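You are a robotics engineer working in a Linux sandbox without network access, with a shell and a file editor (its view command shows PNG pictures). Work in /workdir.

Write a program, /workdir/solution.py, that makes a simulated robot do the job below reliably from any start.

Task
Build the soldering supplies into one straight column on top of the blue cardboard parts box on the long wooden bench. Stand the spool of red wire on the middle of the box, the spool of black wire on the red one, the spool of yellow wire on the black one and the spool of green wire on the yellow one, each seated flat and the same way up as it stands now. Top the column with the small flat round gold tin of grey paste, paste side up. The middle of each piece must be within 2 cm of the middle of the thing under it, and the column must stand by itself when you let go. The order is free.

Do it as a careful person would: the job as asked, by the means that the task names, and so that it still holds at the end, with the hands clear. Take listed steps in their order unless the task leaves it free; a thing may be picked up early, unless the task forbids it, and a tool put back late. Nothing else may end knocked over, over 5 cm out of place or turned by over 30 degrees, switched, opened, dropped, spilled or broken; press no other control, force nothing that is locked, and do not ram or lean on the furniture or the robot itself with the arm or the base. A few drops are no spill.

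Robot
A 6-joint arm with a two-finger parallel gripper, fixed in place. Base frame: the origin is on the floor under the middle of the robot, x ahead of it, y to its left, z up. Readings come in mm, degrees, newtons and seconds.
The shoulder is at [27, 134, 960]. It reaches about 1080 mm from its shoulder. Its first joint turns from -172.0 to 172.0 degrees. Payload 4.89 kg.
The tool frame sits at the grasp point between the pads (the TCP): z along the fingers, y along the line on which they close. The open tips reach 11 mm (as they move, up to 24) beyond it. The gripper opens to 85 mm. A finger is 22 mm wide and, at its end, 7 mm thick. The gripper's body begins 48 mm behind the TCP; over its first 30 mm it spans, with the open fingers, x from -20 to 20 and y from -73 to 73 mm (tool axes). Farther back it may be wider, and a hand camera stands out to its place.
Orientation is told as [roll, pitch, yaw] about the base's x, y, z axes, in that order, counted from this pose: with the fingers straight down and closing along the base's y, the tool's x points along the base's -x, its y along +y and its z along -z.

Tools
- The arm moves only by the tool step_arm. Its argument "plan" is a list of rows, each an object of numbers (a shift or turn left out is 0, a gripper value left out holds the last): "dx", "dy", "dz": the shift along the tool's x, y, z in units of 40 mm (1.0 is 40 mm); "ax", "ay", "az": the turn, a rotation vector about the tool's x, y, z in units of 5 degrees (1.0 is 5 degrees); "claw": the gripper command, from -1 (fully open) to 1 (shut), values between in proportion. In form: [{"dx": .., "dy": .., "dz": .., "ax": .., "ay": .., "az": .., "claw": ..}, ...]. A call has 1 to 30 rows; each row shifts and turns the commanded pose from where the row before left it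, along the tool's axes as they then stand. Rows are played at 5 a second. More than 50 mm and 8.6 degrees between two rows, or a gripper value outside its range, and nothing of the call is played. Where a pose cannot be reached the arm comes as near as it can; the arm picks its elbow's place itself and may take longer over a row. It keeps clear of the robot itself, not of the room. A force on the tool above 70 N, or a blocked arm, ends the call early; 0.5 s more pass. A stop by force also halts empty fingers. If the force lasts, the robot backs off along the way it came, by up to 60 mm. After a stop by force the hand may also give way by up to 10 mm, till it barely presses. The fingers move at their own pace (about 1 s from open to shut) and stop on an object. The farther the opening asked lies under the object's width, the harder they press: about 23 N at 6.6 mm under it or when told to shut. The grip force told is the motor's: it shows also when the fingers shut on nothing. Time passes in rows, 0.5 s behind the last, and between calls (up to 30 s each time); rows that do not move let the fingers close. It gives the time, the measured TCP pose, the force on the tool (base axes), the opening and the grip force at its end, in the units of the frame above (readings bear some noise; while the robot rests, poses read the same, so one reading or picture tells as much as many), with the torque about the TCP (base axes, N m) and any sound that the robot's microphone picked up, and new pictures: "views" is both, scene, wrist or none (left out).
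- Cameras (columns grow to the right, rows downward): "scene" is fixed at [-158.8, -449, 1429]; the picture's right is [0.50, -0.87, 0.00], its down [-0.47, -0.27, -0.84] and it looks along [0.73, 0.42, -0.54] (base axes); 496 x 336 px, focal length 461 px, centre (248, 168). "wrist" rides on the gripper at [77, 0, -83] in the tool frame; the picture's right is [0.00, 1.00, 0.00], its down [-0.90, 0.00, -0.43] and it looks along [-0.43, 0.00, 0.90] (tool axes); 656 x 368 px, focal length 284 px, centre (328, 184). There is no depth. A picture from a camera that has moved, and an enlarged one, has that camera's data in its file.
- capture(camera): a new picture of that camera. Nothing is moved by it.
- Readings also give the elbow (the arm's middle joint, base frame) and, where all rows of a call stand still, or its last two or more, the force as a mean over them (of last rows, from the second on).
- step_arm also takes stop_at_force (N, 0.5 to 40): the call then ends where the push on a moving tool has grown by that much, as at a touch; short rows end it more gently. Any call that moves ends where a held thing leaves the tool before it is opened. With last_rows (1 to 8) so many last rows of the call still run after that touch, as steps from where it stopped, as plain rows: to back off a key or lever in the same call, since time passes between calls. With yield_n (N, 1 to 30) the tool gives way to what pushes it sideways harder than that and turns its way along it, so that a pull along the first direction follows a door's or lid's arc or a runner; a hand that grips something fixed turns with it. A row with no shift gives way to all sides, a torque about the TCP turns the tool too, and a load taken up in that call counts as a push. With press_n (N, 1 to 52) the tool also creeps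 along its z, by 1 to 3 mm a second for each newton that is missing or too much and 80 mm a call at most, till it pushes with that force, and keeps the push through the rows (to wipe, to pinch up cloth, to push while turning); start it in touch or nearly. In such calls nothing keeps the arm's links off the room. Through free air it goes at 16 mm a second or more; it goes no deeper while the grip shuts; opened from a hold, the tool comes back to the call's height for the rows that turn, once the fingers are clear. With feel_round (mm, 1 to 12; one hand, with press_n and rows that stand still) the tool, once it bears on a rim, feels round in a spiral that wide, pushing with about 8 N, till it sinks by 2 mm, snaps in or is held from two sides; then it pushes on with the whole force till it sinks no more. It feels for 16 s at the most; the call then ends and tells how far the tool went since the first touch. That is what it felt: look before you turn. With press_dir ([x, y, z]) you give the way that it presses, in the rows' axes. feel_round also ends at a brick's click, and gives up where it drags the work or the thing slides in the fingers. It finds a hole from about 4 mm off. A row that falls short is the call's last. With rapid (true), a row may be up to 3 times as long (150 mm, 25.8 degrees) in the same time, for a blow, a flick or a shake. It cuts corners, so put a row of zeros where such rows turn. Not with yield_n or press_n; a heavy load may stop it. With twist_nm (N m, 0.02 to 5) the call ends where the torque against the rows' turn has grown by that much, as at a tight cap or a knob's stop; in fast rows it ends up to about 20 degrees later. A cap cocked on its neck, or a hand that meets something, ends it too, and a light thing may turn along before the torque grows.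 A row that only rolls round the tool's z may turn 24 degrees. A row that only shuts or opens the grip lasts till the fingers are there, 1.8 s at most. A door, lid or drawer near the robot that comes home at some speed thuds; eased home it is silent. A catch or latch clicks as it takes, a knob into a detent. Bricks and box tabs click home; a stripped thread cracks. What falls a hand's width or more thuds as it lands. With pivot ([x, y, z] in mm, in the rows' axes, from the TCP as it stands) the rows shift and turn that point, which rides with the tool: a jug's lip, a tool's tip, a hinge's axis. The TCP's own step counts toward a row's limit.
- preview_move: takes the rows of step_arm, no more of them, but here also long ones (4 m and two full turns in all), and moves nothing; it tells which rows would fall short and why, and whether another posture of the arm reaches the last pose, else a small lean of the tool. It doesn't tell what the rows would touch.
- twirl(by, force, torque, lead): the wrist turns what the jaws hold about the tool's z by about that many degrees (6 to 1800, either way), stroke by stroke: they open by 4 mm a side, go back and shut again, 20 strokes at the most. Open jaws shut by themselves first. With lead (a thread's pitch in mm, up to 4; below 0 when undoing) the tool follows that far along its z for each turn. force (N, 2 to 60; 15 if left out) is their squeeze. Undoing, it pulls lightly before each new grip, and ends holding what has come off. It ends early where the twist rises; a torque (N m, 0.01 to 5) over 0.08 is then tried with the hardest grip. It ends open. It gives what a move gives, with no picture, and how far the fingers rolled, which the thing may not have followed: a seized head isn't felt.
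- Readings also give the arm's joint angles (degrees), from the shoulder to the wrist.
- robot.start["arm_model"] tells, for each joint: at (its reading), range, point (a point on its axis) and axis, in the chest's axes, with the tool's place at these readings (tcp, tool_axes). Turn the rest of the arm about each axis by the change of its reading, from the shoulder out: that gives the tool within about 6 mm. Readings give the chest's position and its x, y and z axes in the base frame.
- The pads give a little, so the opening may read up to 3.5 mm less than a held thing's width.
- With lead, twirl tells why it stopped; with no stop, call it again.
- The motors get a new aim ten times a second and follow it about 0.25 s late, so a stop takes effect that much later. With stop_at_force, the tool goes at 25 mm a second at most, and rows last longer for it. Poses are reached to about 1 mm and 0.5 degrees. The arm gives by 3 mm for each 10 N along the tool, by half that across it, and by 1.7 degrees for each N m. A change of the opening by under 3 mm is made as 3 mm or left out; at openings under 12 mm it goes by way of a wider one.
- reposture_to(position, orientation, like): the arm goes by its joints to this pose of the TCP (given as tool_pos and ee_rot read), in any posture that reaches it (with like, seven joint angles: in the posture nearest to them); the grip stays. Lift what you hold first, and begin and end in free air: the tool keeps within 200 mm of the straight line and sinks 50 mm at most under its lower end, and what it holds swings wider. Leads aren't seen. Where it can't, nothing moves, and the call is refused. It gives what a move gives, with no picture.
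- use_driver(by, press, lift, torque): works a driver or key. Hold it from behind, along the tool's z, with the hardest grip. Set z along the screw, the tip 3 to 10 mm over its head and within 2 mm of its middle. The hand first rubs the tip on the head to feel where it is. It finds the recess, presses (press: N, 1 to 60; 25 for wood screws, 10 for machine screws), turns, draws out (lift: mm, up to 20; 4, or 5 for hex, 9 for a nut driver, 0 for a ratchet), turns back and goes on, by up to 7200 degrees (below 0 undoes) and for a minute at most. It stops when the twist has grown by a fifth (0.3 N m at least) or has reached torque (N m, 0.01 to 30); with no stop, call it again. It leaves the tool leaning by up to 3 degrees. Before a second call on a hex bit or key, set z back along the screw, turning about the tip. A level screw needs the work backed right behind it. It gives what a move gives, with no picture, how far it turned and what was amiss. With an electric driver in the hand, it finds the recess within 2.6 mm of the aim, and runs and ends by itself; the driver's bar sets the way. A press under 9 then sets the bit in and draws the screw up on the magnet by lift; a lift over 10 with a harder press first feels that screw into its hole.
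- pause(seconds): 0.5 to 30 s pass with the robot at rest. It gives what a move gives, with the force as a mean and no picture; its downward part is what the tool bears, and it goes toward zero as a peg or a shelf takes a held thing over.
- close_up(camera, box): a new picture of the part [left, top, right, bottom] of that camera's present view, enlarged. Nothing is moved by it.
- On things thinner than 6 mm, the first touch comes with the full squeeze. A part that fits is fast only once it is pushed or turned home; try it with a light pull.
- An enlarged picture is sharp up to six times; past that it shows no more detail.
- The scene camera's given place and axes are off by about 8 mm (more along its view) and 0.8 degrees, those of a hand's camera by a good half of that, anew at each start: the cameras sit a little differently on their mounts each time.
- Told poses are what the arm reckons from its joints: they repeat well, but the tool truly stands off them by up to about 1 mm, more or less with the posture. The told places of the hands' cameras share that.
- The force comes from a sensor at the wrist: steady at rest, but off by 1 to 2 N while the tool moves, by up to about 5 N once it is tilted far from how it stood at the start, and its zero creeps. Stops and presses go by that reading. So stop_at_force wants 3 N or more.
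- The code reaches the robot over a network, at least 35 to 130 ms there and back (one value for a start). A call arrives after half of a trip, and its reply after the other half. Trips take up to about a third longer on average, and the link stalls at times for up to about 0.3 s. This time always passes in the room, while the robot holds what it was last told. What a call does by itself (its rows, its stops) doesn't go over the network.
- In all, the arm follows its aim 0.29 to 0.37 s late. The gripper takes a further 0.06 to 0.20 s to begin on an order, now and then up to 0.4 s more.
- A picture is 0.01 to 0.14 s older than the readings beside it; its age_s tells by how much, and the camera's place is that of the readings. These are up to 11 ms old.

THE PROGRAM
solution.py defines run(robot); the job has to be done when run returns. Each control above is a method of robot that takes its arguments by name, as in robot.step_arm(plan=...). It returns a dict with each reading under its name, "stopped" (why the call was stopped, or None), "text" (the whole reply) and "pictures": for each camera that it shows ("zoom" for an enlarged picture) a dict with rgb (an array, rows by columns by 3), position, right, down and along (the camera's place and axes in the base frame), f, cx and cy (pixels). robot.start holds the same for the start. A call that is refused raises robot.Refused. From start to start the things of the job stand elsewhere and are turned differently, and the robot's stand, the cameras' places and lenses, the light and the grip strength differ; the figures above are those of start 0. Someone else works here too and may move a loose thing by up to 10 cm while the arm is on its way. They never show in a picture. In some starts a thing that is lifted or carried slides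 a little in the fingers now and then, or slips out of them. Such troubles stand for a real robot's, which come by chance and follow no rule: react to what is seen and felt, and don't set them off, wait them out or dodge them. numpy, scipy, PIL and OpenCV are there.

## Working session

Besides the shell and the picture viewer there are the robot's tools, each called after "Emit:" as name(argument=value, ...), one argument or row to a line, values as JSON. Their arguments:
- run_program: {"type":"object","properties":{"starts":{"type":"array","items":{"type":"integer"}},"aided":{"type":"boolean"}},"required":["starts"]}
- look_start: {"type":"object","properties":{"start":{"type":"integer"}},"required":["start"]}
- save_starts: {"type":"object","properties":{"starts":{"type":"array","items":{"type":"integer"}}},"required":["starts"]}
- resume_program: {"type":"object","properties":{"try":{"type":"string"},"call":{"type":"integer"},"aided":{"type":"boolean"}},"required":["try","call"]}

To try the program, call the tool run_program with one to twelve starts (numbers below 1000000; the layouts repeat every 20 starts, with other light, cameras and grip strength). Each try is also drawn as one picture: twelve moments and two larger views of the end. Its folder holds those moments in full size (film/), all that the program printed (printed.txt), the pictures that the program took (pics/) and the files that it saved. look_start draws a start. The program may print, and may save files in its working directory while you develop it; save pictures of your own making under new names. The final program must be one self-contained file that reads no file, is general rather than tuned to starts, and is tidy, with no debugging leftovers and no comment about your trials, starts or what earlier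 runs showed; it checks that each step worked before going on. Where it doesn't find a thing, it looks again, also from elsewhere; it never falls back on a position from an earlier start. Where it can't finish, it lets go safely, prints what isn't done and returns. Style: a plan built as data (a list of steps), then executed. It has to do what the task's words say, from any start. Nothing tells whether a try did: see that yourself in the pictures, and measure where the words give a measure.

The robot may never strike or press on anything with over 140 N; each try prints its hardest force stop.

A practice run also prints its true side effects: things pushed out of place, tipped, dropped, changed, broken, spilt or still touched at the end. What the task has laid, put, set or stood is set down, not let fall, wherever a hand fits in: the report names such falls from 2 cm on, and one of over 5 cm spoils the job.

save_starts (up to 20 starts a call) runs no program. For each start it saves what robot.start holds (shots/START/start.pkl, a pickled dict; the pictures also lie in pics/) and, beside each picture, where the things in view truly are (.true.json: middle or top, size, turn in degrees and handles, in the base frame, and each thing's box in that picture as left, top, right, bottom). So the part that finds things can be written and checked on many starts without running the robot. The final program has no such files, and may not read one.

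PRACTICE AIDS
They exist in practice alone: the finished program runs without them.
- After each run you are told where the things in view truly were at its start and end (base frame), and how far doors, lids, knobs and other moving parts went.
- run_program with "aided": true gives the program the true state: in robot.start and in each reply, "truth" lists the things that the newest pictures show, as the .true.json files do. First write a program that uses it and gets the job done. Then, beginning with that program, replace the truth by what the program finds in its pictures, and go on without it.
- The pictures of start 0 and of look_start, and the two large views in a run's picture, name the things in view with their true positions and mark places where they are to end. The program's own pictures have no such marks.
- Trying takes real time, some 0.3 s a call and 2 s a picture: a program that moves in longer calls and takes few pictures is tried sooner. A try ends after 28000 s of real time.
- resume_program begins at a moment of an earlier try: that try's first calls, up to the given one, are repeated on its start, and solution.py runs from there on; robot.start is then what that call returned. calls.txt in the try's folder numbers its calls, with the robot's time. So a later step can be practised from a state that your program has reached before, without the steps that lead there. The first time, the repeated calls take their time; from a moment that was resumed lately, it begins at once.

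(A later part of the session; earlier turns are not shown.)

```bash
        vias = grid(np.minimum(start, world.box[:2]) - 160, np.maximum(start, world.box[:2]) + 160, 30)
        vias = np.vstack([start, vias.reshape(-1, 2)])

        def leg(a, b):
            points = a[..., None, :] + (b - a)[..., None, :] * np.linspace(0.02, 0.98, 25)[:, None]
            return norm(b - a) * (1 + world.crowding(points, name).mean(-1))

        costs = leg(start, vias)[:, None] + leg(vias[:, None], ends[None])
        costs[1:] += 15
        totals = costs.min(0) + 3 * norm(ends - world.top_middle) + 150 * world.crowding(ends, name)
        return [(totals[k], vias[costs[:, k].argmin()], ends[k]) for k in np.argsort(totals)]

    def choose_route(self, name):
        """Poses that carry the held piece low over the bench to a place beside the box."""
        world, shape, start = self.world, SHAPES[name], self.arm.pose
        lifted = start.at(z=start.z + shape.height + 12)
        high = world.top + CROSSING_GAP - self.hang[2]
        yaws = [start.yaw, *(self.arm.bearing(world.box[:2]) + np.arange(-90, 91, 15))]
        best, least = None, np.inf
        for cost, via, end in self.ground_routes(name, start.xy):
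            for yaw in sorted(yaws, key=lambda yaw: abs(yaw - start.yaw)):
                total = cost + abs(yaw - start.yaw)
                if total >= least:
                    break
                share = norm(via - start.xy) / (norm(via - start.xy) + norm(end - via) + 1e-6)
                beside = lifted.at(end, yaw=yaw)
                route = [lifted, lifted.at(via, yaw=start.yaw + share * (yaw - start.yaw)), beside]
                route = route if share > 0 else [lifted, beside]
                poses = along([*route, beside.at(z=high), beside.at(world.top_middle, z=high)], 30, 15)
                if all(map(self.arm.reaches, poses)):
                    total += 40 * max(14 - self.clearance(poses, 2 * shape.radius, name), 0)
                    if total < least:
                        best, least = route, total
        if best is None:
            raise GiveUp(f"there is no way to carry the {name} to the box")
        return best

    # ------------------------------------------------------------ handling

    def find_again(self, view, name):
        """Updates a loose piece's place from a close view. Tells whether it was seen."""
        world, shape = self.world, SHAPES[name]
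        foot = world.loose[name]
        z = foot[2] + shape.face_height
        depth = (0.07 if shape is SPOOL else 0.16) * (view.eye[2] - z)
        faces = find_faces(view, shape, z, foot[:2] - 130, foot[:2] + 130, 0.65, depth)
        for face in sorted(faces, key=lambda face: norm(face.place(z) - foot[:2])):
            xy = face.place(z)
            others = [*(other[:2] for key, other in world.loose.items() if key != name)]
            if foot[2] == world.bench:
                others += world.column.values()
            if any(norm(xy - other) < 25 for other in others):
                continue
            if shape is SPOOL:
                tint, shown = wire_tint(view, at_height(xy, z))
                if shown > 5 and nearest_wire(tint - self.white) != name:
                    continue
            world.loose[name] = at_height(xy, foot[2])
            return True
        return False

    def hover(self, name):
        """Comes over a piece, following it if it has been moved. Gives the grasp for it."""
        for _ in range(5):
            if name not in self.world.loose:
                self.search(name)
            grasp = self.choose_grasp(name)
            above = grasp.at(z=grasp.z + 90)
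            if self.find_again(self.look_from(above), name):
                xy = self.world.loose[name][:2]
                if norm(xy - grasp.xy) < 6:
                    return grasp.at(xy)
            elif not self.find_again(self.look_from(self.in_reach(above.at(z=above.z + 160))), name):
                del self.world.loose[name]
        raise Setback(f"the {name} was not where it had been seen")

    def pick(self, name):
        arm, shape = self.arm, SHAPES[name]
        grasp = self.hover(name)
        foot = self.world.loose[name]
        arm.move(grasp.at(z=max(grasp.z + shape.height + 30, self.world.lid + 35)), settle=0)
        if arm.lower((grasp.z, 5.0)):
            self.bad_grasps.append(grasp)
            raise Setback(f"the fingers met something on their way down round the {name}")
        face = face_near(self.look(), shape, foot[:2], foot[2], 10, least=0.4)
        if face is None or norm(face.place(foot[2] + shape.face_height) - arm.pose.xy) > 8:
            raise Setback(f"the {name} is not between the fingers")
        arm.close()
        if abs(arm.opening - 2 * shape.radius) > 4:
            raise Setback(f"the fingers did not close on the {name}")
        self.held, self.hang = name, np.array([0.0, 0.0, foot[2] - arm.pose.z])

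    def check_hold(self):
        if abs(self.arm.opening - 2 * SHAPES[self.held].radius) > 5:
            raise Setback(f"the {self.held} slipped out of the fingers")

    def held_offset(self, view):
        """Measures how the held piece hangs now. Gives its middle's offset from the TCP."""
        shape, pose = SHAPES[self.held], self.arm.pose
        z = pose.z + self.hang[2] + shape.face_height
        faces = [face for drop in (0, 5, 10)
                 for face in find_faces(view, shape, z - drop, pose.xy - 14, pose.xy + 14, 0.5, 12)]
        if faces:
            centre = max(faces, key=lambda face: face.quality).centre
            self.hang = np.array([(centre[:2] - pose.xy) @ unit(pose.yaw), 0.0,
                                  centre[2] - shape.face_height - pose.z])
        return self.hang[0] * unit(pose.yaw)

    def carry(self, name):
        """Brings the held piece over the column. It stays low for as long as it can."""
        arm, world = self.arm, self.world
        if world.loose[name][2] == world.bench:
            arm.move(*self.choose_route(name), stride=35)
            self.check_hold()
            self.held_offset(self.look())
        raised = arm.pose.at(z=max(world.top + CROSSING_GAP - self.hang[2], arm.pose.z))
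        arm.move(raised, raised.at(world.top_middle - self.hang[0] * unit(raised.yaw)), stride=48)
        self.check_hold()

    def place(self, name):
        """Centres the held piece over the column, sets it down by feel and lets go."""
        arm, world = self.arm, self.world
        for rise in (0, 0, 100, 0, None):
            if rise is None:
                raise Setback("the box is not where it was")
            view = self.look()
            seen = self.track_box(view)
            aim = (world.top_middle + world.box[:2]) / 2 - self.held_offset(view)
            pose = arm.pose.at(aim, z=world.top + CROSSING_GAP - self.hang[2])
            if seen and norm(pose.xy - arm.pose.xy) < 6:
                break
            arm.move(pose if seen else arm.pose.at(z=pose.z + rise))
            self.check_hold()
        if norm(pose.xy - arm.pose.xy) > 1:
            arm.move(pose, settle=0)
        seat = world.top - self.hang[2]
        touched = arm.lower((seat + 7, 3.0), (seat - 10, 1.0))
        self.check_hold()
        if not touched or arm.pose.z > seat + 12:
            raise Setback(f"the {name} did not come to rest on the {world.top_name}")
        self.let_go()

    def let_go(self):
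        self.arm.open()
        self.held = None

    def free_hand(self):
        """Sets down whatever is still held on bare bench, opens and draws the hand up."""
        arm, world, name = self.arm, self.world, self.held
        if name and abs(arm.opening - 2 * SHAPES[name].radius) <= 5:
            spots = arm.pose.xy + grid([-240, -240], [241, 241], 20).reshape(-1, 2)
            costs = 100 * world.crowding(spots, name) + norm(spots - arm.pose.xy)
            down = arm.pose.at(z=world.bench - self.hang[2])
            spot = next(xy for xy in spots[np.argsort(costs)] if arm.reaches(down.at(xy))
                        and self.clearance([down.at(xy)], FULL_OPENING, name) > 10)
            raised = arm.pose.at(z=max(arm.pose.z, world.top + CROSSING_GAP - self.hang[2]))
            if norm(spot - arm.pose.xy) > 1:
                arm.play(along([arm.pose, raised, raised.at(spot), down.at(spot, z=down.z + 70)], 35))
            arm.lower((down.z + 12, 5.0), (down.z - 12, 1.5))
        if name:
            world.loose[name] = at_height(arm.pose.xy, world.bench)
        self.let_go()
        arm.play(along([arm.pose, self.in_reach(arm.pose.at(z=arm.pose.z + 70))], 25))

    # ------------------------------------------------------------ the steps

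    def open_steps(self):
        return [step for step in PLAN if step.piece not in self.world.column]

    def stack(self, step):
        if self.world.top_name != step.onto:
            raise GiveUp(f"the {step.onto} does not top the column")
        self.pick(step.piece)
        self.carry(step.piece)
        self.place(step.piece)
        del self.world.loose[step.piece]
        self.check_top(step.piece)
        if step.piece not in self.world.column:
            raise Setback(f"the {step.piece} is not seated on the middle of the {step.onto}")

    def recover(self, step):
        was_held = self.held is not None
        self.free_hand()
        if was_held and box_distance(self.world.box, self.arm.pose.xy) < 40:
            last_place = self.world.loose.pop(step.piece)
            self.check_top(step.piece)
            if step.piece not in {**self.world.column, **self.world.loose} \
                    and box_distance(self.world.box, last_place[:2]) > 0:
                self.world.loose[step.piece] = last_place

    def build(self):
        self.arm.open()
        self.get_bearings()
        setbacks = 0
        while self.open_steps():
            step = self.open_steps()[0]
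            try:
                self.stack(step)
                print(f"The {step.piece} stands on the {step.onto}.")
            except Setback as setback:
                print(f"Setback: {setback}.")
                setbacks += 1
                if setbacks > MAX_SETBACKS:
                    raise GiveUp("too many setbacks") from setback
                self.recover(step)
        self.inspect()


def run(robot):
    job = Job(robot)
    try:
        job.build()
        print("The column is built and checked.")
    except (GiveUp, Setback, robot.Refused) as reason:
        print(f"Stopped: {reason}.")
        for step in job.open_steps():
            print(f"Not done: the {step.piece} onto the {step.onto}.")
        job.free_hand()
EOF
cat > dev/tail.py <<'EOF'


# ---- development wrapper (logs only)
_run = run
def run(robot):
    import pickle, json
    log=[]; truth={}; f=open('moves.txt','w')
    def note(rep):
        for o in rep.get('truth') or []:
            if 'centre' in o and any(k in o['name'] for k in('spool','tin of','capac')):
                old=truth.get(o['name'])
                if old and (np.linalg.norm(np.subtract(old['centre'],o['centre']))>2.5 or old['tilt']!=o['tilt']): print('   truth',o['name'],o['centre'],o['tilt'],file=f)
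                truth[o['name']]=o
    class W:
        Refused=robot.Refused
        start={k:v for k,v in robot.start.items() if k!='truth'}
        def __getattr__(s,n):
            def call(**kw):
                rep=getattr(robot,n)(**kw); note(rep)
                import traceback; who='>'.join(fr.name for fr in traceback.extract_stack()[:-1] if 'solution' in fr.filename and fr.name not in('run','build','play','<listcomp>'))
                log.append(dict(call=n,kw=kw,rep=rep,who=who,truth=dict(truth)))
                if 'tool_pos' in rep: print(len(log),who,len(kw.get('plan',[])),rep['time'],rep['tool_pos'],rep['ee_rot'],rep['wrist_force'],rep['grip_width'],(rep['stopped'] or '')[:50],[l for l in rep['text'].split('\n') if 'sound' in l or 'heard' in l] or '',file=f)
                else: print(len(log),who,file=f)
                return {k:v for k,v in rep.items() if k!='truth'}
            return call
    note(robot.start)
    global Job
    jobs=[]; J=Job
    class Job(J):
        def __init__(s,r): J.__init__(s,r); jobs.append(s)
    try: _run(W())
    finally:
        j=jobs[0]; print('bench',round(j.world.bench,1),'mount',j.mount.round(2),file=f); f.close()
        pickle.dump(dict(start=robot.start,log=log,mount=j.mount,bench=j.world.bench,room=j.world.room),open('trace.pkl','wb'))
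EOF
cat > dev/mk.sh <<'EOF'
#!/bin/bash
cat /workdir/dev/main.py /workdir/dev/tail.py > /workdir/solution.py
EOF
chmod +x dev/mk.sh; dev/mk.sh; python3 -c "
import solution as S, numpy as np
print([round(S.tip_reach(w),1) for w in (85,60,46,0)], S.grip_height(S.SPOOL,0), S.grip_height(S.TIN,0))"
```

```text
[np.float64(11.0), np.float64(18.9), np.float64(21.6), np.float64(23.9)] 23.90106381884226 23.60588203494178
```

Emit:
run_program(
  starts=[2],
  aided=true,
)

```text
start 2: the program ran to its end; ended at 170 s after 102 calls; force stops 0; side effects: none; picture: runs/006_start2/film.png
truly, at the start (base frame, mm): red wire spool middle [543.0, 93.0, 800.0], turned 49.0 degrees; capacitors box middle [661.0, -198.0, 810.0], turned 61.0 degrees; black wire spool middle [528.0, -383.0, 800.0], turned 76.0 degrees; yellow wire spool middle [524.0, 419.0, 800.0], turned 114.0 degrees; green wire spool middle [656.0, -497.0, 800.0], turned 40.0 degrees; tin of solder paste middle [515.0, -228.0, 786.0], turned 160.0 degrees; gold jack adapter middle [832.0, 181.0, 790.0], turned -90.0 degrees; silver jack adapter middle [832.0, 205.0, 790.0], turned -90.0 degrees; gold jack adapter middle [832.0, 229.0, 790.0], turned -90.0 degrees; silver jack adapter middle [832.0, 251.0, 790.0], turned -90.0 degrees; teal adapter tray middle [830.0, 240.0, 790.0], turned -90.0 degrees; gold jack adapter middle [832.0, 277.0, 790.0], turned -90.0 degrees; demo cassette middle [830.0, 35.0, 789.0], turned -90.0 degrees; silver jack adapter middle [832.0, 301.0, 790.0], turned -90.0 degrees; orange tape tray middle [830.0, -30.0, 788.0], turned -90.0 degrees
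truly, at the end (base frame, mm): red wire spool middle [660.0, -200.0, 860.0], turned 49.0 degrees; capacitors box middle [661.0, -198.0, 810.0], turned 61.0 degrees; black wire spool middle [660.0, -201.0, 900.0], turned 76.0 degrees; yellow wire spool middle [663.0, -201.0, 940.0], turned 114.0 degrees; green wire spool middle [665.0, -201.0, 980.0], turned 40.0 degrees; tin of solder paste middle [662.0, -201.0, 1006.0], turned 161.0 degrees; rehearsal cassette middle [850.0, -250.0, 785.0], turned -82.0 degrees; blank cassette middle [830.0, -95.0, 789.0], turned -90.0 degrees
truly, parts that move: monitor amplifier power switch slides from 0 (shut) to 12 (open) mm: 0 at the start, 0 to 0 on the way, 0 at the end; tape recorder record key slides from 0 (shut) to 2 (open) mm: -0 at the start, -0 to -0 on the way, -0 at the end; tape recorder play key slides from 0 (shut) to 2 (open) mm: -0 at the start, -0 to -0 on the way, -0 at the end; tape recorder rewind key slides from 0 (shut) to 2 (open) mm: -0 at the start, -0 to -0 on the way, -0 at the end; master fader slides from 0 (shut) to 60 (open) mm: 0 at the start, 0 to 0 on the way, 0 at the end; tape recorder forward key slides from 0 (shut) to 2 (open) mm: -0 at the start, -0 to -0 on the way, -0 at the end; tape recorder stop key slides from 0 (shut) to 2 (open) mm: -0 at the start, -0 to -0 on the way, -0 at the end; disc recorder play key slides from 0 (shut) to 2 (open) mm: -0 at the start, -0 to -0 on the way, -0 at the end
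The red spool stands on the box.
The black spool stands on the red spool.
The yellow spool stands on the black spool.
The green spool stands on the yellow spool.
The tin stands on the green spool.
The column is built and checked.
```

```bash
cd /workdir; grep -v '^[0-9]* [a-z_>]*look$' runs/006_start2/moves.txt | cut -c1-170 | sed -n '1,36p;$p'
```

```text
1 get_bearings>tour>look_from>travel>move 9 2.5 [529.7, 330.8, 1229.7] [0.0, 0.0, -0.1] [0.3, 0.2, 0.5] 85.3  
3 get_bearings>tour>look_from>travel>move 11 5.5 [520.3, 129.2, 1080.4] [-0.3, 0.1, 55.0] [0.5, 0.8, 0.7] 85.3  
5 get_bearings>tour>look_from>travel>move 12 8.7 [430.3, 130.0, 1080.2] [0.1, -25.0, 0.1] [0.4, -0.3, 1.3] 85.3  
7 get_bearings>tour>look_from>travel>move 10 11.5 [530.2, -79.9, 1229.0] [0.1, -0.1, 0.1] [0.1, 0.3, 0.8] 85.3  
9 get_bearings>tour>look_from>travel>move 10 14.3 [429.6, -330.1, 1080.3] [-0.2, -24.9, 0.2] [0.1, -0.2, 2.0] 85.3  
11 get_bearings>tour>look_from>travel>move 12 17.5 [519.9, -300.1, 1080.2] [0.0, 0.1, -55.3] [0.1, -0.2, 0.2] 85.3  
13 get_bearings>tour>look_from>travel>move 11 20.5 [530.5, -470.3, 1229.1] [0.2, -0.1, 0.1] [0.2, 0.1, 0.5] 85.3  
15 get_bearings>tour>look_from>travel>move 8 27.6 [419.6, -620.0, 1160.6] [-0.1, -9.9, -29.7] [0.5, 0.4, 1.0] 85.3  
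17 get_bearings>tour>look_from>travel>move 11 30.6 [621.8, -330.7, 1180.4] [0.0, 0.0, -0.4] [-0.1, -0.3, 0.5] 85.3  
19 get_bearings>tour>look_from>travel>move 10 33.4 [418.9, -100.5, 1179.0] [0.2, 0.0, 0.1] [0.1, -0.7, 0.6] 85.3  
21 get_bearings>tour>look_from>travel>move 10 36.2 [619.9, 130.3, 1179.3] [-0.4, 0.0, 0.1] [0.0, -0.6, 0.2] 85.3  
23 get_bearings>tour>look_from>travel>move 13 39.6 [450.3, 519.6, 1160.9] [0.3, -10.0, 19.9] [-0.4, -0.9, 1.0] 85.3  
25 stack>pick>hover>look_from>travel>move 15 49.9 [543.5, 90.9, 895.0] [0.0, -0.2, 0.8] [0.1, 0.4, 1.0] 85.3  
27 stack>pick>move 1 50.9 [543.5, 91.3, 875.1] [0.0, -0.1, 0.9] [0.2, 0.2, 0.5] 85.3  
28 stack>pick>lower 15 54.6 [543.8, 91.4, 802.8] [0.0, -0.1, 0.9] [0.3, -0.2, 0.7] 85.3  
30 stack>pick>close>grip 2 56.9 [543.9, 91.5, 802.6] [-0.2, 0.2, 0.9] [0.2, 0.5, 1.1] 60.5  
   truth red wire spool [680.0, -79.0, 852.0] 0
31 stack>carry>move 10 59.6 [680.8, -79.1, 855.1] [0.1, -0.1, 0.9] [-0.2, 0.7, -0.8] 60.5  
   truth red wire spool [663.0, -199.0, 877.0] 0
33 stack>carry>move 5 61.6 [663.5, -199.7, 879.3] [0.1, -0.1, 0.8] [0.2, 0.7, -0.5] 60.5  
35 stack>place>move 1 62.6 [661.0, -200.2, 881.1] [0.1, -0.1, 0.9] [0.5, 0.3, -0.7] 60.5  
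   truth red wire spool [660.0, -200.0, 860.0] 0
36 stack>place>lower 21 66.6 [661.0, -200.0, 860.9] [0.0, -0.2, 0.9] [0.8, -0.6, 0.5] 61.6 stopped in row 17: the force on the tool changed b 
37 stack>place>let_go>open>grip 2 68.2 [661.0, -200.0, 860.9] [0.0, -0.2, 0.9] [0.4, 0.2, 0.5] 85.3  
38 stack>check_top>look_down_on_column>look_from>travel>move 5 69.9 [661.3, -200.3, 929.3] [-0.3, 0.2, 0.9] [0.1, 0.5, 0.5] 85.3  
40 stack>pick>hover>look_from>travel>move 11 72.9 [526.7, -384.4, 894.0] [0.1, 0.1, 0.4] [0.2, 0.0, 1.1] 85.3  
42 stack>pick>move 1 73.9 [527.4, -385.0, 874.8] [0.2, 0.2, 0.4] [-0.3, 0.3, 0.3] 85.3  
43 stack>pick>lower 15 77.7 [527.9, -385.5, 804.4] [-0.2, -0.2, 0.4] [0.1, -0.1, 0.6] 85.3  
45 stack>pick>close>grip 2 79.5 [527.9, -385.4, 804.7] [-0.2, -0.2, 0.5] [0.0, 0.4, 1.2] 59.1  
   truth black wire spool [602.0, -302.0, 851.0] 0
46 stack>carry>move 7 81.6 [601.9, -302.6, 855.6] [0.1, 0.0, 0.5] [0.0, -0.4, -0.6] 59.1  
   truth black wire spool [663.0, -201.0, 917.0] 0
48 stack>carry>move 6 83.7 [662.9, -201.3, 921.8] [0.1, 0.0, 0.5] [-0.4, -0.9, -0.8] 59.1  
   truth black wire spool [660.0, -201.0, 918.0] 0
50 stack>place>move 1 84.7 [659.8, -201.1, 922.9] [0.1, 0.0, 0.5] [-0.3, -0.1, -0.6] 59.1  
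   truth black wire spool [660.0, -201.0, 900.0] 0
bench 779.9 mount [-4.28 -1.76 -5.72  0.27  0.02 -0.01]
```

Emit:
run_program(
  starts=[5,7,9,10,11,12,13,14,15,16,17,18],
  aided=true,
)

```text
start 5: the program ran to its end; ended at 174 s after 100 calls; force stops 0; side effects: none; picture: runs/007_start5/film.png
truly, at the start (base frame, mm): red wire spool middle [625.0, 367.0, 800.0], turned -164.0 degrees; capacitors box middle [622.0, 9.0, 810.0], turned -45.0 degrees; black wire spool middle [607.0, -196.0, 800.0], turned -138.0 degrees; yellow wire spool middle [698.0, 464.0, 800.0], turned 23.0 degrees; green wire spool middle [675.0, -488.0, 800.0], turned 80.0 degrees; tin of solder paste middle [759.0, -606.0, 786.0], turned 74.0 degrees; blank cassette middle [880.0, -95.0, 789.0], turned -90.0 degrees; orange tape tray middle [880.0, -30.0, 788.0], turned -90.0 degrees; demo cassette middle [880.0, 35.0, 789.0], turned -90.0 degrees; rehearsal cassette middle [900.0, -250.0, 785.0], turned -82.0 degrees
truly, at the end (base frame, mm): red wire spool middle [621.0, 9.0, 860.0], turned -164.0 degrees; capacitors box middle [622.0, 9.0, 810.0], turned -45.0 degrees; black wire spool middle [623.0, 8.0, 900.0], turned -138.0 degrees; yellow wire spool middle [624.0, 8.0, 940.0], turned 23.0 degrees; green wire spool middle [622.0, 8.0, 980.0], turned 81.0 degrees; tin of solder paste middle [622.0, 10.0, 1006.0], turned 75.0 degrees
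truly, parts that move: turntable speed knob turns from 0 (shut) to 100 (open) degrees: 0 at the start, 0 to 0 on the way, 0 at the end
The red spool stands on the box.
The black spool stands on the red spool.
The yellow spool stands on the black spool.
The green spool stands on the yellow spool.
The tin stands on the green spool.
The column is built and checked.

start 7: the program ran to its end; ended at 219 s after 137 calls; force stops 0; side effects: none; picture: runs/007_start7/film.png
truly, at the start (base frame, mm): red wire spool middle [577.0, 212.0, 800.0], turned 32.0 degrees; capacitors box middle [628.0, -46.0, 810.0], turned 61.0 degrees; black wire spool middle [707.0, -310.0, 800.0], turned -20.0 degrees; yellow wire spool middle [591.0, 379.0, 800.0], turned 106.0 degrees; green wire spool middle [569.0, -387.0, 800.0], turned -151.0 degrees; tin of solder paste middle [721.0, -654.0, 786.0], turned 107.0 degrees; gold jack adapter middle [832.0, 131.0, 790.0], turned -90.0 degrees; silver jack adapter middle [832.0, 155.0, 790.0], turned -90.0 degrees; gold jack adapter middle [832.0, 179.0, 790.0], turned -90.0 degrees; demo cassette middle [830.0, -15.0, 789.0], turned -90.0 degrees; silver jack adapter middle [832.0, 201.0, 790.0], turned -90.0 degrees; teal adapter tray middle [830.0, 190.0, 790.0], turned -90.0 degrees; gold jack adapter middle [832.0, 227.0, 790.0], turned -90.0 degrees; silver jack adapter middle [832.0, 251.0, 790.0], turned -90.0 degrees; orange tape tray middle [830.0, -80.0, 788.0], turned -90.0 degrees
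truly, at the end (base frame, mm): red wire spool middle [630.0, -45.0, 860.0], turned 28.0 degrees; capacitors box middle [628.0, -46.0, 810.0], turned 61.0 degrees; black wire spool middle [628.0, -47.0, 900.0], turned -22.0 degrees; yellow wire spool middle [629.0, -46.0, 940.0], turned 110.0 degrees; green wire spool middle [628.0, -45.0, 980.0], turned -151.0 degrees; tin of solder paste middle [627.0, -47.0, 1006.0], turned 141.0 degrees; blank cassette middle [830.0, -145.0, 789.0], turned -90.0 degrees; orange tape tray middle [830.0, -80.0, 788.0], turned -90.0 degrees; demo cassette middle [830.0, -15.0, 789.0], turned -90.0 degrees
truly, parts that move: tape recorder stop key slides from 0 (shut) to 2 (open) mm: -0 at the start, -0 to -0 on the way, -0 at the end; disc tray slides from 0 (shut) to 145 (open) mm: 0 at the start, 0 to 0 on the way, 0 at the end
Setback: a move was stopped in row 5: the held thing left the tool; the commanded pose is now the measured one.
The red spool stands on the box.
The black spool stands on the red spool.
The yellow spool stands on the black spool.
The green spool stands on the yellow spool.
Setback: a move was stopped in row 5: the held thing left the tool; the commanded pose is now the measured one.
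Setback: a move was stopped in row 7: the held thing left the tool; the commanded pose is now the measured one.
Setback: a move was stopped in row 7: the held thing left the tool; the commanded pose is now the measured one.
The tin stands on the green spool.
The column is built and checked.

start 9: the program ran to its end; ended at 178 s after 111 calls; force stops 0; side effects: none; picture: runs/007_start9/film.png
truly, at the start (base frame, mm): red wire spool middle [614.0, 207.0, 800.0], turned -155.0 degrees; capacitors box middle [573.0, 23.0, 810.0], turned -164.0 degrees; black wire spool middle [580.0, -176.0, 800.0], turned -177.0 degrees; yellow wire spool middle [650.0, 325.0, 800.0], turned -140.0 degrees; green wire spool middle [632.0, -578.0, 800.0], turned 25.0 degrees; tin of solder paste middle [556.0, -431.0, 786.0], turned 115.0 degrees; silver jack adapter middle [832.0, 301.0, 790.0], turned -90.0 degrees
truly, at the end (base frame, mm): red wire spool middle [569.0, 21.0, 860.0], turned -155.0 degrees; capacitors box middle [573.0, 23.0, 810.0], turned -164.0 degrees; black wire spool middle [569.0, 20.0, 900.0], turned -170.0 degrees; yellow wire spool middle [570.0, 21.0, 940.0], turned -140.0 degrees; green wire spool middle [570.0, 20.0, 980.0], turned 30.0 degrees; tin of solder paste middle [572.0, 21.0, 1006.0], turned 73.0 degrees
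truly, parts that move: tape fader slides from 0 (shut) to 60 (open) mm: 0 at the start, 0 to 0 on the way, 0 at the end; tape recorder rewind key slides from 0 (shut) to 2 (open) mm: -0 at the start, -0 to -0 on the way, -0 at the end; tape recorder play key slides from 0 (shut) to 2 (open) mm: -0 at the start, -0 to -0 on the way, -0 at the end; tape recorder forward key slides from 0 (shut) to 2 (open) mm: -0 at the start, -0 to -0 on the way, -0 at the end; tape recorder record key slides from 0 (shut) to 2 (open) mm: -0 at the start, -0 to -0 on the way, -0 at the end; tape recorder stop key slides from 0 (shut) to 2 (open) mm: -0 at the start, -0 to -0 on the way, -0 at the end; disc recorder play key slides from 0 (shut) to 2 (open) mm: -0 at the start, -0 to -0 on the way, -0 at the end; disc tray slides from 0 (shut) to 145 (open) mm: 0 at the start, 0 to 0 on the way, 0 at the end
The red spool stands on the box.
The black spool stands on the red spool.
The yellow spool stands on the black spool.
Setback: a move was stopped in row 13: the held thing left the tool; the commanded pose is now the measured one.
The green spool stands on the yellow spool.
Setback: the tin is not between the fingers.
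The tin stands on the green spool.
The column is built and checked.

start 10: the program ran to its end; ended at 170 s after 105 calls; force stops 0; side effects: none; picture: runs/007_start10/film.png
truly, at the start (base frame, mm): red wire spool middle [746.0, 182.0, 800.0], turned -47.0 degrees; capacitors box middle [684.0, -83.0, 810.0], turned -20.0 degrees; black wire spool middle [741.0, -341.0, 800.0], turned 155.0 degrees; yellow wire spool middle [733.0, 369.0, 800.0], turned 55.0 degrees; green wire spool middle [572.0, -406.0, 800.0], turned -20.0 degrees; tin of solder paste middle [786.0, -553.0, 786.0], turned 33.0 degrees
truly, at the end (base frame, mm): red wire spool middle [686.0, -83.0, 860.0], turned -47.0 degrees; capacitors box middle [684.0, -83.0, 810.0], turned -20.0 degrees; black wire spool middle [687.0, -83.0, 900.0], turned 156.0 degrees; yellow wire spool middle [687.0, -84.0, 940.0], turned 55.0 degrees; green wire spool middle [684.0, -84.0, 980.0], turned -23.0 degrees; tin of solder paste middle [679.0, -83.0, 1006.0], turned 33.0 degrees; blank cassette middle [880.0, -95.0, 789.0], turned -90.0 degrees; orange tape tray middle [880.0, -30.0, 788.0], turned -90.0 degrees
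truly, parts that move: tape recorder record key slides from 0 (shut) to 2 (open) mm: -0 at the start, -0 to -0 on the way, -0 at the end; tape recorder play key slides from 0 (shut) to 2 (open) mm: -0 at the start, -0 to -0 on the way, -0 at the end; tape recorder stop key slides from 0 (shut) to 2 (open) mm: -0 at the start, -0 to -0 on the way, -0 at the end; tape recorder forward key slides from 0 (shut) to 2 (open) mm: -0 at the start, -0 to -0 on the way, -0 at the end; tape recorder rewind key slides from 0 (shut) to 2 (open) mm: -0 at the start, -0 to -0 on the way, -0 at the end; disc tray slides from 0 (shut) to 145 (open) mm: 0 at the start, 0 to 0 on the way, 0 at the end; phono fader slides from 0 (shut) to 60 (open) mm: 0 at the start, 0 to 0 on the way, 0 at the end; tape fader slides from 0 (shut) to 60 (open) mm: 0 at the start, 0 to 0 on the way, 0 at the end
The red spool stands on the box.
Setback: a move was stopped in row 6: the held thing left the tool; the commanded pose is now the measured one.
The black spool stands on the red spool.
The yellow spool stands on the black spool.
The green spool stands on the yellow spool.
The tin stands on the green spool.
The column is built and checked.

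start 11: the program ran to its end; ended at 151 s after 92 calls; force stops 0; side effects: none; picture: runs/007_start11/film.png
truly, at the start (base frame, mm): red wire spool middle [659.0, 373.0, 800.0], turned -149.0 degrees; capacitors box middle [662.0, -75.0, 810.0], turned 68.0 degrees; black wire spool middle [731.0, -439.0, 800.0], turned 22.0 degrees; yellow wire spool middle [539.0, 199.0, 800.0], turned -111.0 degrees; green wire spool middle [609.0, -440.0, 800.0], turned -43.0 degrees; tin of solder paste middle [520.0, -383.0, 786.0], turned 138.0 degrees; rehearsal cassette middle [850.0, -250.0, 785.0], turned -82.0 degrees; blank cassette middle [830.0, -95.0, 789.0], turned -90.0 degrees; orange tape tray middle [830.0, -30.0, 788.0], turned -90.0 degrees
truly, at the end (base frame, mm): red wire spool middle [665.0, -75.0, 860.0], turned -149.0 degrees; capacitors box middle [662.0, -75.0, 810.0], turned 68.0 degrees; black wire spool middle [665.0, -75.0, 900.0], turned 22.0 degrees; yellow wire spool middle [666.0, -76.0, 940.0], turned -111.0 degrees; green wire spool middle [666.0, -76.0, 980.0], turned -43.0 degrees; tin of solder paste middle [664.0, -77.0, 1006.0], turned 176.0 degrees; blank cassette middle [830.0, -95.0, 789.0], turned -90.0 degrees; orange tape tray middle [830.0, -30.0, 788.0], turned -90.0 degrees; rehearsal cassette middle [850.0, -250.0, 785.0], turned -82.0 degrees; demo cassette middle [830.0, 35.0, 789.0], turned -90.0 degrees
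truly, parts that move: turntable pitch fader slides from 0 (shut) to 50 (open) mm: 25 at the start, 25 to 25 on the way, 25 at the end; tape recorder record key slides from 0 (shut) to 2 (open) mm: -0 at the start, -0 to -0 on the way, -0 at the end; tape recorder play key slides from 0 (shut) to 2 (open) mm: -0 at the start, -0 to -0 on the way, -0 at the end; master fader slides from 0 (shut) to 60 (open) mm: 0 at the start, 0 to 0 on the way, 0 at the end; tape recorder rewind key slides from 0 (shut) to 2 (open) mm: -0 at the start, -0 to -0 on the way, -0 at the end; tape recorder stop key slides from 0 (shut) to 2 (open) mm: -0 at the start, -0 to -0 on the way, -0 at the end
The red spool stands on the box.
The black spool stands on the red spool.
The yellow spool stands on the black spool.
The green spool stands on the yellow spool.
The tin stands on the green spool.
The column is built and checked.

start 12: the program ran to its end; ended at 157 s after 90 calls; force stops 0; side effects: none; picture: runs/007_start12/film.png
truly, at the start (base frame, mm): red wire spool middle [581.0, 249.0, 800.0], turned -21.0 degrees; capacitors box middle [589.0, 19.0, 810.0], turned 86.0 degrees; black wire spool middle [626.0, -403.0, 800.0], turned 138.0 degrees; yellow wire spool middle [624.0, 347.0, 800.0], turned 173.0 degrees; green wire spool middle [717.0, -452.0, 800.0], turned 80.0 degrees; tin of solder paste middle [615.0, -646.0, 786.0], turned -74.0 degrees; demo cassette middle [830.0, -65.0, 789.0], turned -90.0 degrees; orange tape tray middle [830.0, -130.0, 788.0], turned -90.0 degrees; blank cassette middle [830.0, -195.0, 789.0], turned -90.0 degrees
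truly, at the end (base frame, mm): red wire spool middle [588.0, 19.0, 860.0], turned -21.0 degrees; capacitors box middle [589.0, 19.0, 810.0], turned 86.0 degrees; black wire spool middle [589.0, 19.0, 900.0], turned 138.0 degrees; yellow wire spool middle [590.0, 18.0, 940.0], turned 174.0 degrees; green wire spool middle [590.0, 18.0, 980.0], turned 80.0 degrees; tin of solder paste middle [589.0, 16.0, 1006.0], turned -12.0 degrees
truly, parts that move: turntable pitch fader slides from 0 (shut) to 50 (open) mm: 25 at the start, 25 to 25 on the way, 25 at the end
The red spool stands on the box.
The black spool stands on the red spool.
The yellow spool stands on the black spool.
The green spool stands on the yellow spool.
The tin stands on the green spool.
The column is built and checked.

start 13: the program ran to its end; ended at 202 s after 117 calls; force stops 0; side effects: none; picture: runs/007_start13/film.png
truly, at the start (base frame, mm): red wire spool middle [539.0, 81.0, 800.0], turned 100.0 degrees; capacitors box middle [644.0, -68.0, 810.0], turned 109.0 degrees; black wire spool middle [704.0, -469.0, 800.0], turned 142.0 degrees; yellow wire spool middle [725.0, 152.0, 800.0], turned -128.0 degrees; green wire spool middle [632.0, -379.0, 800.0], turned 10.0 degrees; tin of solder paste middle [574.0, -502.0, 786.0], turned -161.0 degrees
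truly, at the end (base frame, mm): red wire spool middle [645.0, -68.0, 860.0], turned 100.0 degrees; capacitors box middle [644.0, -68.0, 810.0], turned 109.0 degrees; black wire spool middle [646.0, -69.0, 900.0], turned 142.0 degrees; yellow wire spool middle [646.0, -69.0, 940.0], turned -128.0 degrees; green wire spool middle [646.0, -69.0, 980.0], turned 10.0 degrees; tin of solder paste middle [646.0, -68.0, 1006.0], turned 167.0 degrees; blank cassette middle [830.0, -145.0, 789.0], turned -90.0 degrees; orange tape tray middle [830.0, -80.0, 788.0], turned -90.0 degrees; demo cassette middle [830.0, -15.0, 789.0], turned -90.0 degrees
truly, parts that move: rack mains switch slides from 0 (shut) to 12 (open) mm: 0 at the start, 0 to 0 on the way, 0 at the end; monitor amplifier power switch slides from 0 (shut) to 12 (open) mm: 0 at the start, 0 to 0 on the way, 0 at the end; disc tray slides from 0 (shut) to 145 (open) mm: 0 at the start, 0 to 0 on the way, 0 at the end; tape recorder stop key slides from 0 (shut) to 2 (open) mm: -0 at the start, -0 to -0 on the way, -0 at the end; tape recorder forward key slides from 0 (shut) to 2 (open) mm: -0 at the start, -0 to -0 on the way, -0 at the end; tape recorder rewind key slides from 0 (shut) to 2 (open) mm: -0 at the start, -0 to -0 on the way, -0 at the end; tape recorder play key slides from 0 (shut) to 2 (open) mm: -0 at the start, -0 to -0 on the way, -0 at the end; tape recorder record key slides from 0 (shut) to 2 (open) mm: -0 at the start, -0 to -0 on the way, -0 at the end
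The red spool stands on the box.
The black spool stands on the red spool.
The yellow spool stands on the black spool.
The green spool stands on the yellow spool.
The tin stands on the green spool.
The column is built and checked.

start 14: the program ran to its end; ended at 169 s after 101 calls; force stops 0; side effects: none; picture: runs/007_start14/film.png
truly, at the start (base frame, mm): red wire spool middle [583.0, 262.0, 800.0], turned -172.0 degrees; capacitors box middle [690.0, -50.0, 810.0], turned 153.0 degrees; black wire spool middle [680.0, -250.0, 800.0], turned 16.0 degrees; yellow wire spool middle [676.0, 279.0, 800.0], turned 134.0 degrees; green wire spool middle [790.0, -396.0, 800.0], turned 113.0 degrees; tin of solder paste middle [566.0, -521.0, 786.0], turned -135.0 degrees; gold jack adapter middle [882.0, 131.0, 790.0], turned -90.0 degrees; silver jack adapter middle [882.0, 155.0, 790.0], turned -90.0 degrees; demo cassette middle [880.0, -15.0, 789.0], turned -90.0 degrees; gold jack adapter middle [882.0, 179.0, 790.0], turned -90.0 degrees; silver jack adapter middle [882.0, 201.0, 790.0], turned -90.0 degrees; teal adapter tray middle [880.0, 190.0, 790.0], turned -90.0 degrees; gold jack adapter middle [882.0, 227.0, 790.0], turned -90.0 degrees; orange tape tray middle [880.0, -80.0, 788.0], turned -90.0 degrees
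truly, at the end (base frame, mm): red wire spool middle [691.0, -48.0, 860.0], turned -172.0 degrees; capacitors box middle [690.0, -50.0, 810.0], turned 153.0 degrees; black wire spool middle [692.0, -48.0, 900.0], turned 17.0 degrees; yellow wire spool middle [692.0, -47.0, 940.0], turned 134.0 degrees; green wire spool middle [689.0, -47.0, 980.0], turned 113.0 degrees; tin of solder paste middle [687.0, -47.0, 1006.0], turned -136.0 degrees; blank cassette middle [880.0, -145.0, 789.0], turned -90.0 degrees; orange tape tray middle [880.0, -80.0, 788.0], turned -90.0 degrees; demo cassette middle [880.0, -15.0, 789.0], turned -90.0 degrees
truly, parts that move: tape recorder rewind key slides from 0 (shut) to 2 (open) mm: -0 at the start, -0 to -0 on the way, -0 at the end; tape recorder forward key slides from 0 (shut) to 2 (open) mm: -0 at the start, -0 to -0 on the way, -0 at the end; tape recorder play key slides from 0 (shut) to 2 (open) mm: -0 at the start, -0 to -0 on the way, -0 at the end; tape recorder stop key slides from 0 (shut) to 2 (open) mm: -0 at the start, -0 to -0 on the way, -0 at the end; tape recorder record key slides from 0 (shut) to 2 (open) mm: -0 at the start, -0 to -0 on the way, -0 at the end; turntable pitch fader slides from 0 (shut) to 50 (open) mm: 25 at the start, 25 to 25 on the way, 25 at the end; tape recorder level knob turns from 0 (shut) to 270 (open) degrees: 0 at the start, 0 to 0 on the way, 0 at the end
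The red spool stands on the box.
The black spool stands on the red spool.
The yellow spool stands on the black spool.
The green spool stands on the yellow spool.
Setback: the tin is not between the fingers.
The tin stands on the green spool.
The column is built and checked.

start 15: the program ran to its end; ended at 175 s after 103 calls; force stops 0; side effects: none; picture: runs/007_start15/film.png
truly, at the start (base frame, mm): red wire spool middle [489.0, 172.0, 800.0], turned -98.0 degrees; capacitors box middle [541.0, -35.0, 810.0], turned -108.0 degrees; black wire spool middle [470.0, -384.0, 800.0], turned 138.0 degrees; yellow wire spool middle [622.0, 274.0, 800.0], turned -162.0 degrees; green wire spool middle [603.0, -378.0, 800.0], turned 25.0 degrees; tin of solder paste middle [527.0, -702.0, 786.0], turned -56.0 degrees; gold jack adapter middle [782.0, 227.0, 790.0], turned -90.0 degrees; silver jack adapter middle [782.0, 251.0, 790.0], turned -90.0 degrees; silver jack adapter middle [782.0, 201.0, 790.0], turned -90.0 degrees; gold jack adapter middle [782.0, 179.0, 790.0], turned -90.0 degrees; silver jack adapter middle [782.0, 155.0, 790.0], turned -90.0 degrees; teal adapter tray middle [780.0, 190.0, 790.0], turned -90.0 degrees; gold jack adapter middle [782.0, 131.0, 790.0], turned -90.0 degrees; demo cassette middle [780.0, -15.0, 789.0], turned -90.0 degrees; velvet record brush middle [770.0, 500.0, 794.0], turned -78.0 degrees
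truly, at the end (base frame, mm): red wire spool middle [540.0, -36.0, 860.0], turned -98.0 degrees; capacitors box middle [541.0, -35.0, 810.0], turned -108.0 degrees; black wire spool middle [541.0, -37.0, 900.0], turned 138.0 degrees; yellow wire spool middle [543.0, -36.0, 940.0], turned -159.0 degrees; green wire spool middle [541.0, -37.0, 980.0], turned 24.0 degrees; tin of solder paste middle [542.0, -36.0, 1006.0], turned -6.0 degrees
truly, parts that move: rack mains switch slides from 0 (shut) to 12 (open) mm: 0 at the start, 0 to 0 on the way, 0 at the end; monitor amplifier power switch slides from 0 (shut) to 12 (open) mm: 0 at the start, 0 to 0 on the way, 0 at the end
The red spool stands on the box.
The black spool stands on the red spool.
The yellow spool stands on the black spool.
The green spool stands on the yellow spool.
Setback: a move was stopped in row 7: the held thing left the tool; the commanded pose is now the measured one.
The tin stands on the green spool.
The column is built and checked.

start 16: the program ran to its end; ended at 174 s after 103 calls; force stops 0; side effects: none; picture: runs/007_start16/film.png
truly, at the start (base frame, mm): red wire spool middle [585.0, 65.0, 800.0], turned 58.0 degrees; capacitors box middle [605.0, -218.0, 810.0], turned -150.0 degrees; black wire spool middle [523.0, -383.0, 800.0], turned -152.0 degrees; yellow wire spool middle [556.0, 401.0, 800.0], turned 34.0 degrees; green wire spool middle [716.0, -641.0, 800.0], turned -4.0 degrees; tin of solder paste middle [693.0, -373.0, 786.0], turned -92.0 degrees
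truly, at the end (base frame, mm): red wire spool middle [607.0, -218.0, 860.0], turned 58.0 degrees; capacitors box middle [605.0, -218.0, 810.0], turned -150.0 degrees; black wire spool middle [605.0, -220.0, 900.0], turned -152.0 degrees; yellow wire spool middle [607.0, -220.0, 940.0], turned 34.0 degrees; green wire spool middle [605.0, -220.0, 980.0], turned 2.0 degrees; tin of solder paste middle [605.0, -223.0, 1006.0], turned -72.0 degrees
truly, parts that move: tape recorder record key slides from 0 (shut) to 2 (open) mm: -0 at the start, -0 to -0 on the way, -0 at the end; tape recorder play key slides from 0 (shut) to 2 (open) mm: -0 at the start, -0 to -0 on the way, -0 at the end; monitor amplifier power switch slides from 0 (shut) to 12 (open) mm: 0 at the start, 0 to 0 on the way, 0 at the end; rack mains switch slides from 0 (shut) to 12 (open) mm: 0 at the start, 0 to 0 on the way, 0 at the end; disc tray slides from 0 (shut) to 145 (open) mm: 0 at the start, 0 to 0 on the way, 0 at the end; tape recorder rewind key slides from 0 (shut) to 2 (open) mm: -0 at the start, -0 to -0 on the way, -0 at the end; tape recorder stop key slides from 0 (shut) to 2 (open) mm: -0 at the start, -0 to -0 on the way, -0 at the end; tape recorder forward key slides from 0 (shut) to 2 (open) mm: -0 at the start, -0 to -0 on the way, -0 at the end
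The red spool stands on the box.
The black spool stands on the red spool.
The yellow spool stands on the black spool.
The green spool stands on the yellow spool.
Setback: a move was stopped in row 5: the held thing left the tool; the commanded pose is now the measured one.
The tin stands on the green spool.
The column is built and checked.

start 17: the program ran to its end; ended at 174 s after 101 calls; force stops 0; side effects: none; picture: runs/007_start17/film.png
truly, at the start (base frame, mm): red wire spool middle [614.0, 86.0, 800.0], turned 76.0 degrees; capacitors box middle [590.0, -187.0, 810.0], turned -170.0 degrees; black wire spool middle [637.0, -430.0, 800.0], turned -104.0 degrees; yellow wire spool middle [577.0, 508.0, 800.0], turned 170.0 degrees; green wire spool middle [547.0, -531.0, 800.0], turned -140.0 degrees; tin of solder paste middle [535.0, -667.0, 786.0], turned 53.0 degrees
truly, at the end (base frame, mm): red wire spool middle [592.0, -188.0, 860.0], turned 76.0 degrees; capacitors box middle [590.0, -187.0, 810.0], turned -170.0 degrees; black wire spool middle [593.0, -189.0, 900.0], turned -104.0 degrees; yellow wire spool middle [592.0, -189.0, 940.0], turned 170.0 degrees; green wire spool middle [592.0, -189.0, 980.0], turned -140.0 degrees; tin of solder paste middle [592.0, -188.0, 1006.0], turned 7.0 degrees
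truly, parts that move: monitor amplifier power switch slides from 0 (shut) to 12 (open) mm: 0 at the start, 0 to 0 on the way, 0 at the end; tape recorder record key slides from 0 (shut) to 2 (open) mm: -0 at the start, -0 to -0 on the way, -0 at the end; disc tray slides from 0 (shut) to 145 (open) mm: 0 at the start, 0 to 0 on the way, 0 at the end; monitor amplifier volume knob turns from 0 (shut) to 270 (open) degrees: 0 at the start, 0 to 0 on the way, 0 at the end; turntable pitch fader slides from 0 (shut) to 50 (open) mm: 25 at the start, 25 to 25 on the way, 25 at the end; tape recorder rewind key slides from 0 (shut) to 2 (open) mm: -0 at the start, -0 to -0 on the way, -0 at the end; tape recorder play key slides from 0 (shut) to 2 (open) mm: -0 at the start, -0 to -0 on the way, -0 at the end; tape recorder forward key slides from 0 (shut) to 2 (open) mm: -0 at the start, -0 to -0 on the way, -0 at the end
The red spool stands on the box.
The black spool stands on the red spool.
The yellow spool stands on the black spool.
The green spool stands on the yellow spool.
The tin stands on the green spool.
The column is built and checked.

start 18: the program ran to its end; ended at 170 s after 104 calls; force stops 0; side effects: none; picture: runs/007_start18/film.png
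truly, at the start (base frame, mm): red wire spool middle [739.0, 210.0, 800.0], turned -75.0 degrees; capacitors box middle [703.0, -46.0, 810.0], turned 154.0 degrees; black wire spool middle [590.0, -265.0, 800.0], turned 72.0 degrees; yellow wire spool middle [576.0, 358.0, 800.0], turned 20.0 degrees; green wire spool middle [776.0, -546.0, 800.0], turned 27.0 degrees; tin of solder paste middle [570.0, -389.0, 786.0], turned 80.0 degrees; rehearsal cassette middle [900.0, -250.0, 785.0], turned -82.0 degrees; blank cassette middle [880.0, -95.0, 789.0], turned -90.0 degrees
truly, at the end (base frame, mm): red wire spool middle [703.0, -48.0, 860.0], turned -75.0 degrees; capacitors box middle [703.0, -46.0, 810.0], turned 154.0 degrees; black wire spool middle [704.0, -50.0, 900.0], turned 72.0 degrees; yellow wire spool middle [704.0, -49.0, 940.0], turned 20.0 degrees; green wire spool middle [702.0, -50.0, 980.0], turned 28.0 degrees; tin of solder paste middle [704.0, -51.0, 1006.0], turned 119.0 degrees; blank cassette middle [880.0, -95.0, 789.0], turned -90.0 degrees; orange tape tray middle [880.0, -30.0, 788.0], turned -90.0 degrees; demo cassette middle [880.0, 35.0, 789.0], turned -90.0 degrees; rehearsal cassette middle [900.0, -250.0, 785.0], turned -82.0 degrees
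truly, parts that move: turntable pitch fader slides from 0 (shut) to 50 (open) mm: 25 at the start, 25 to 25 on the way, 25 at the end; tape recorder record key slides from 0 (shut) to 2 (open) mm: -0 at the start, -0 to -0 on the way, -0 at the end; tape recorder forward key slides from 0 (shut) to 2 (open) mm: -0 at the start, -0 to -0 on the way, -0 at the end; master fader slides from 0 (shut) to 60 (open) mm: 0 at the start, 0 to 0 on the way, 0 at the end
Setback: a move was stopped in row 5: the held thing left the tool; the commanded pose is now the measured one.
The red spool stands on the box.
The black spool stands on the red spool.
The yellow spool stands on the black spool.
The green spool stands on the yellow spool.
The tin stands on the green spool.
The column is built and checked.
```

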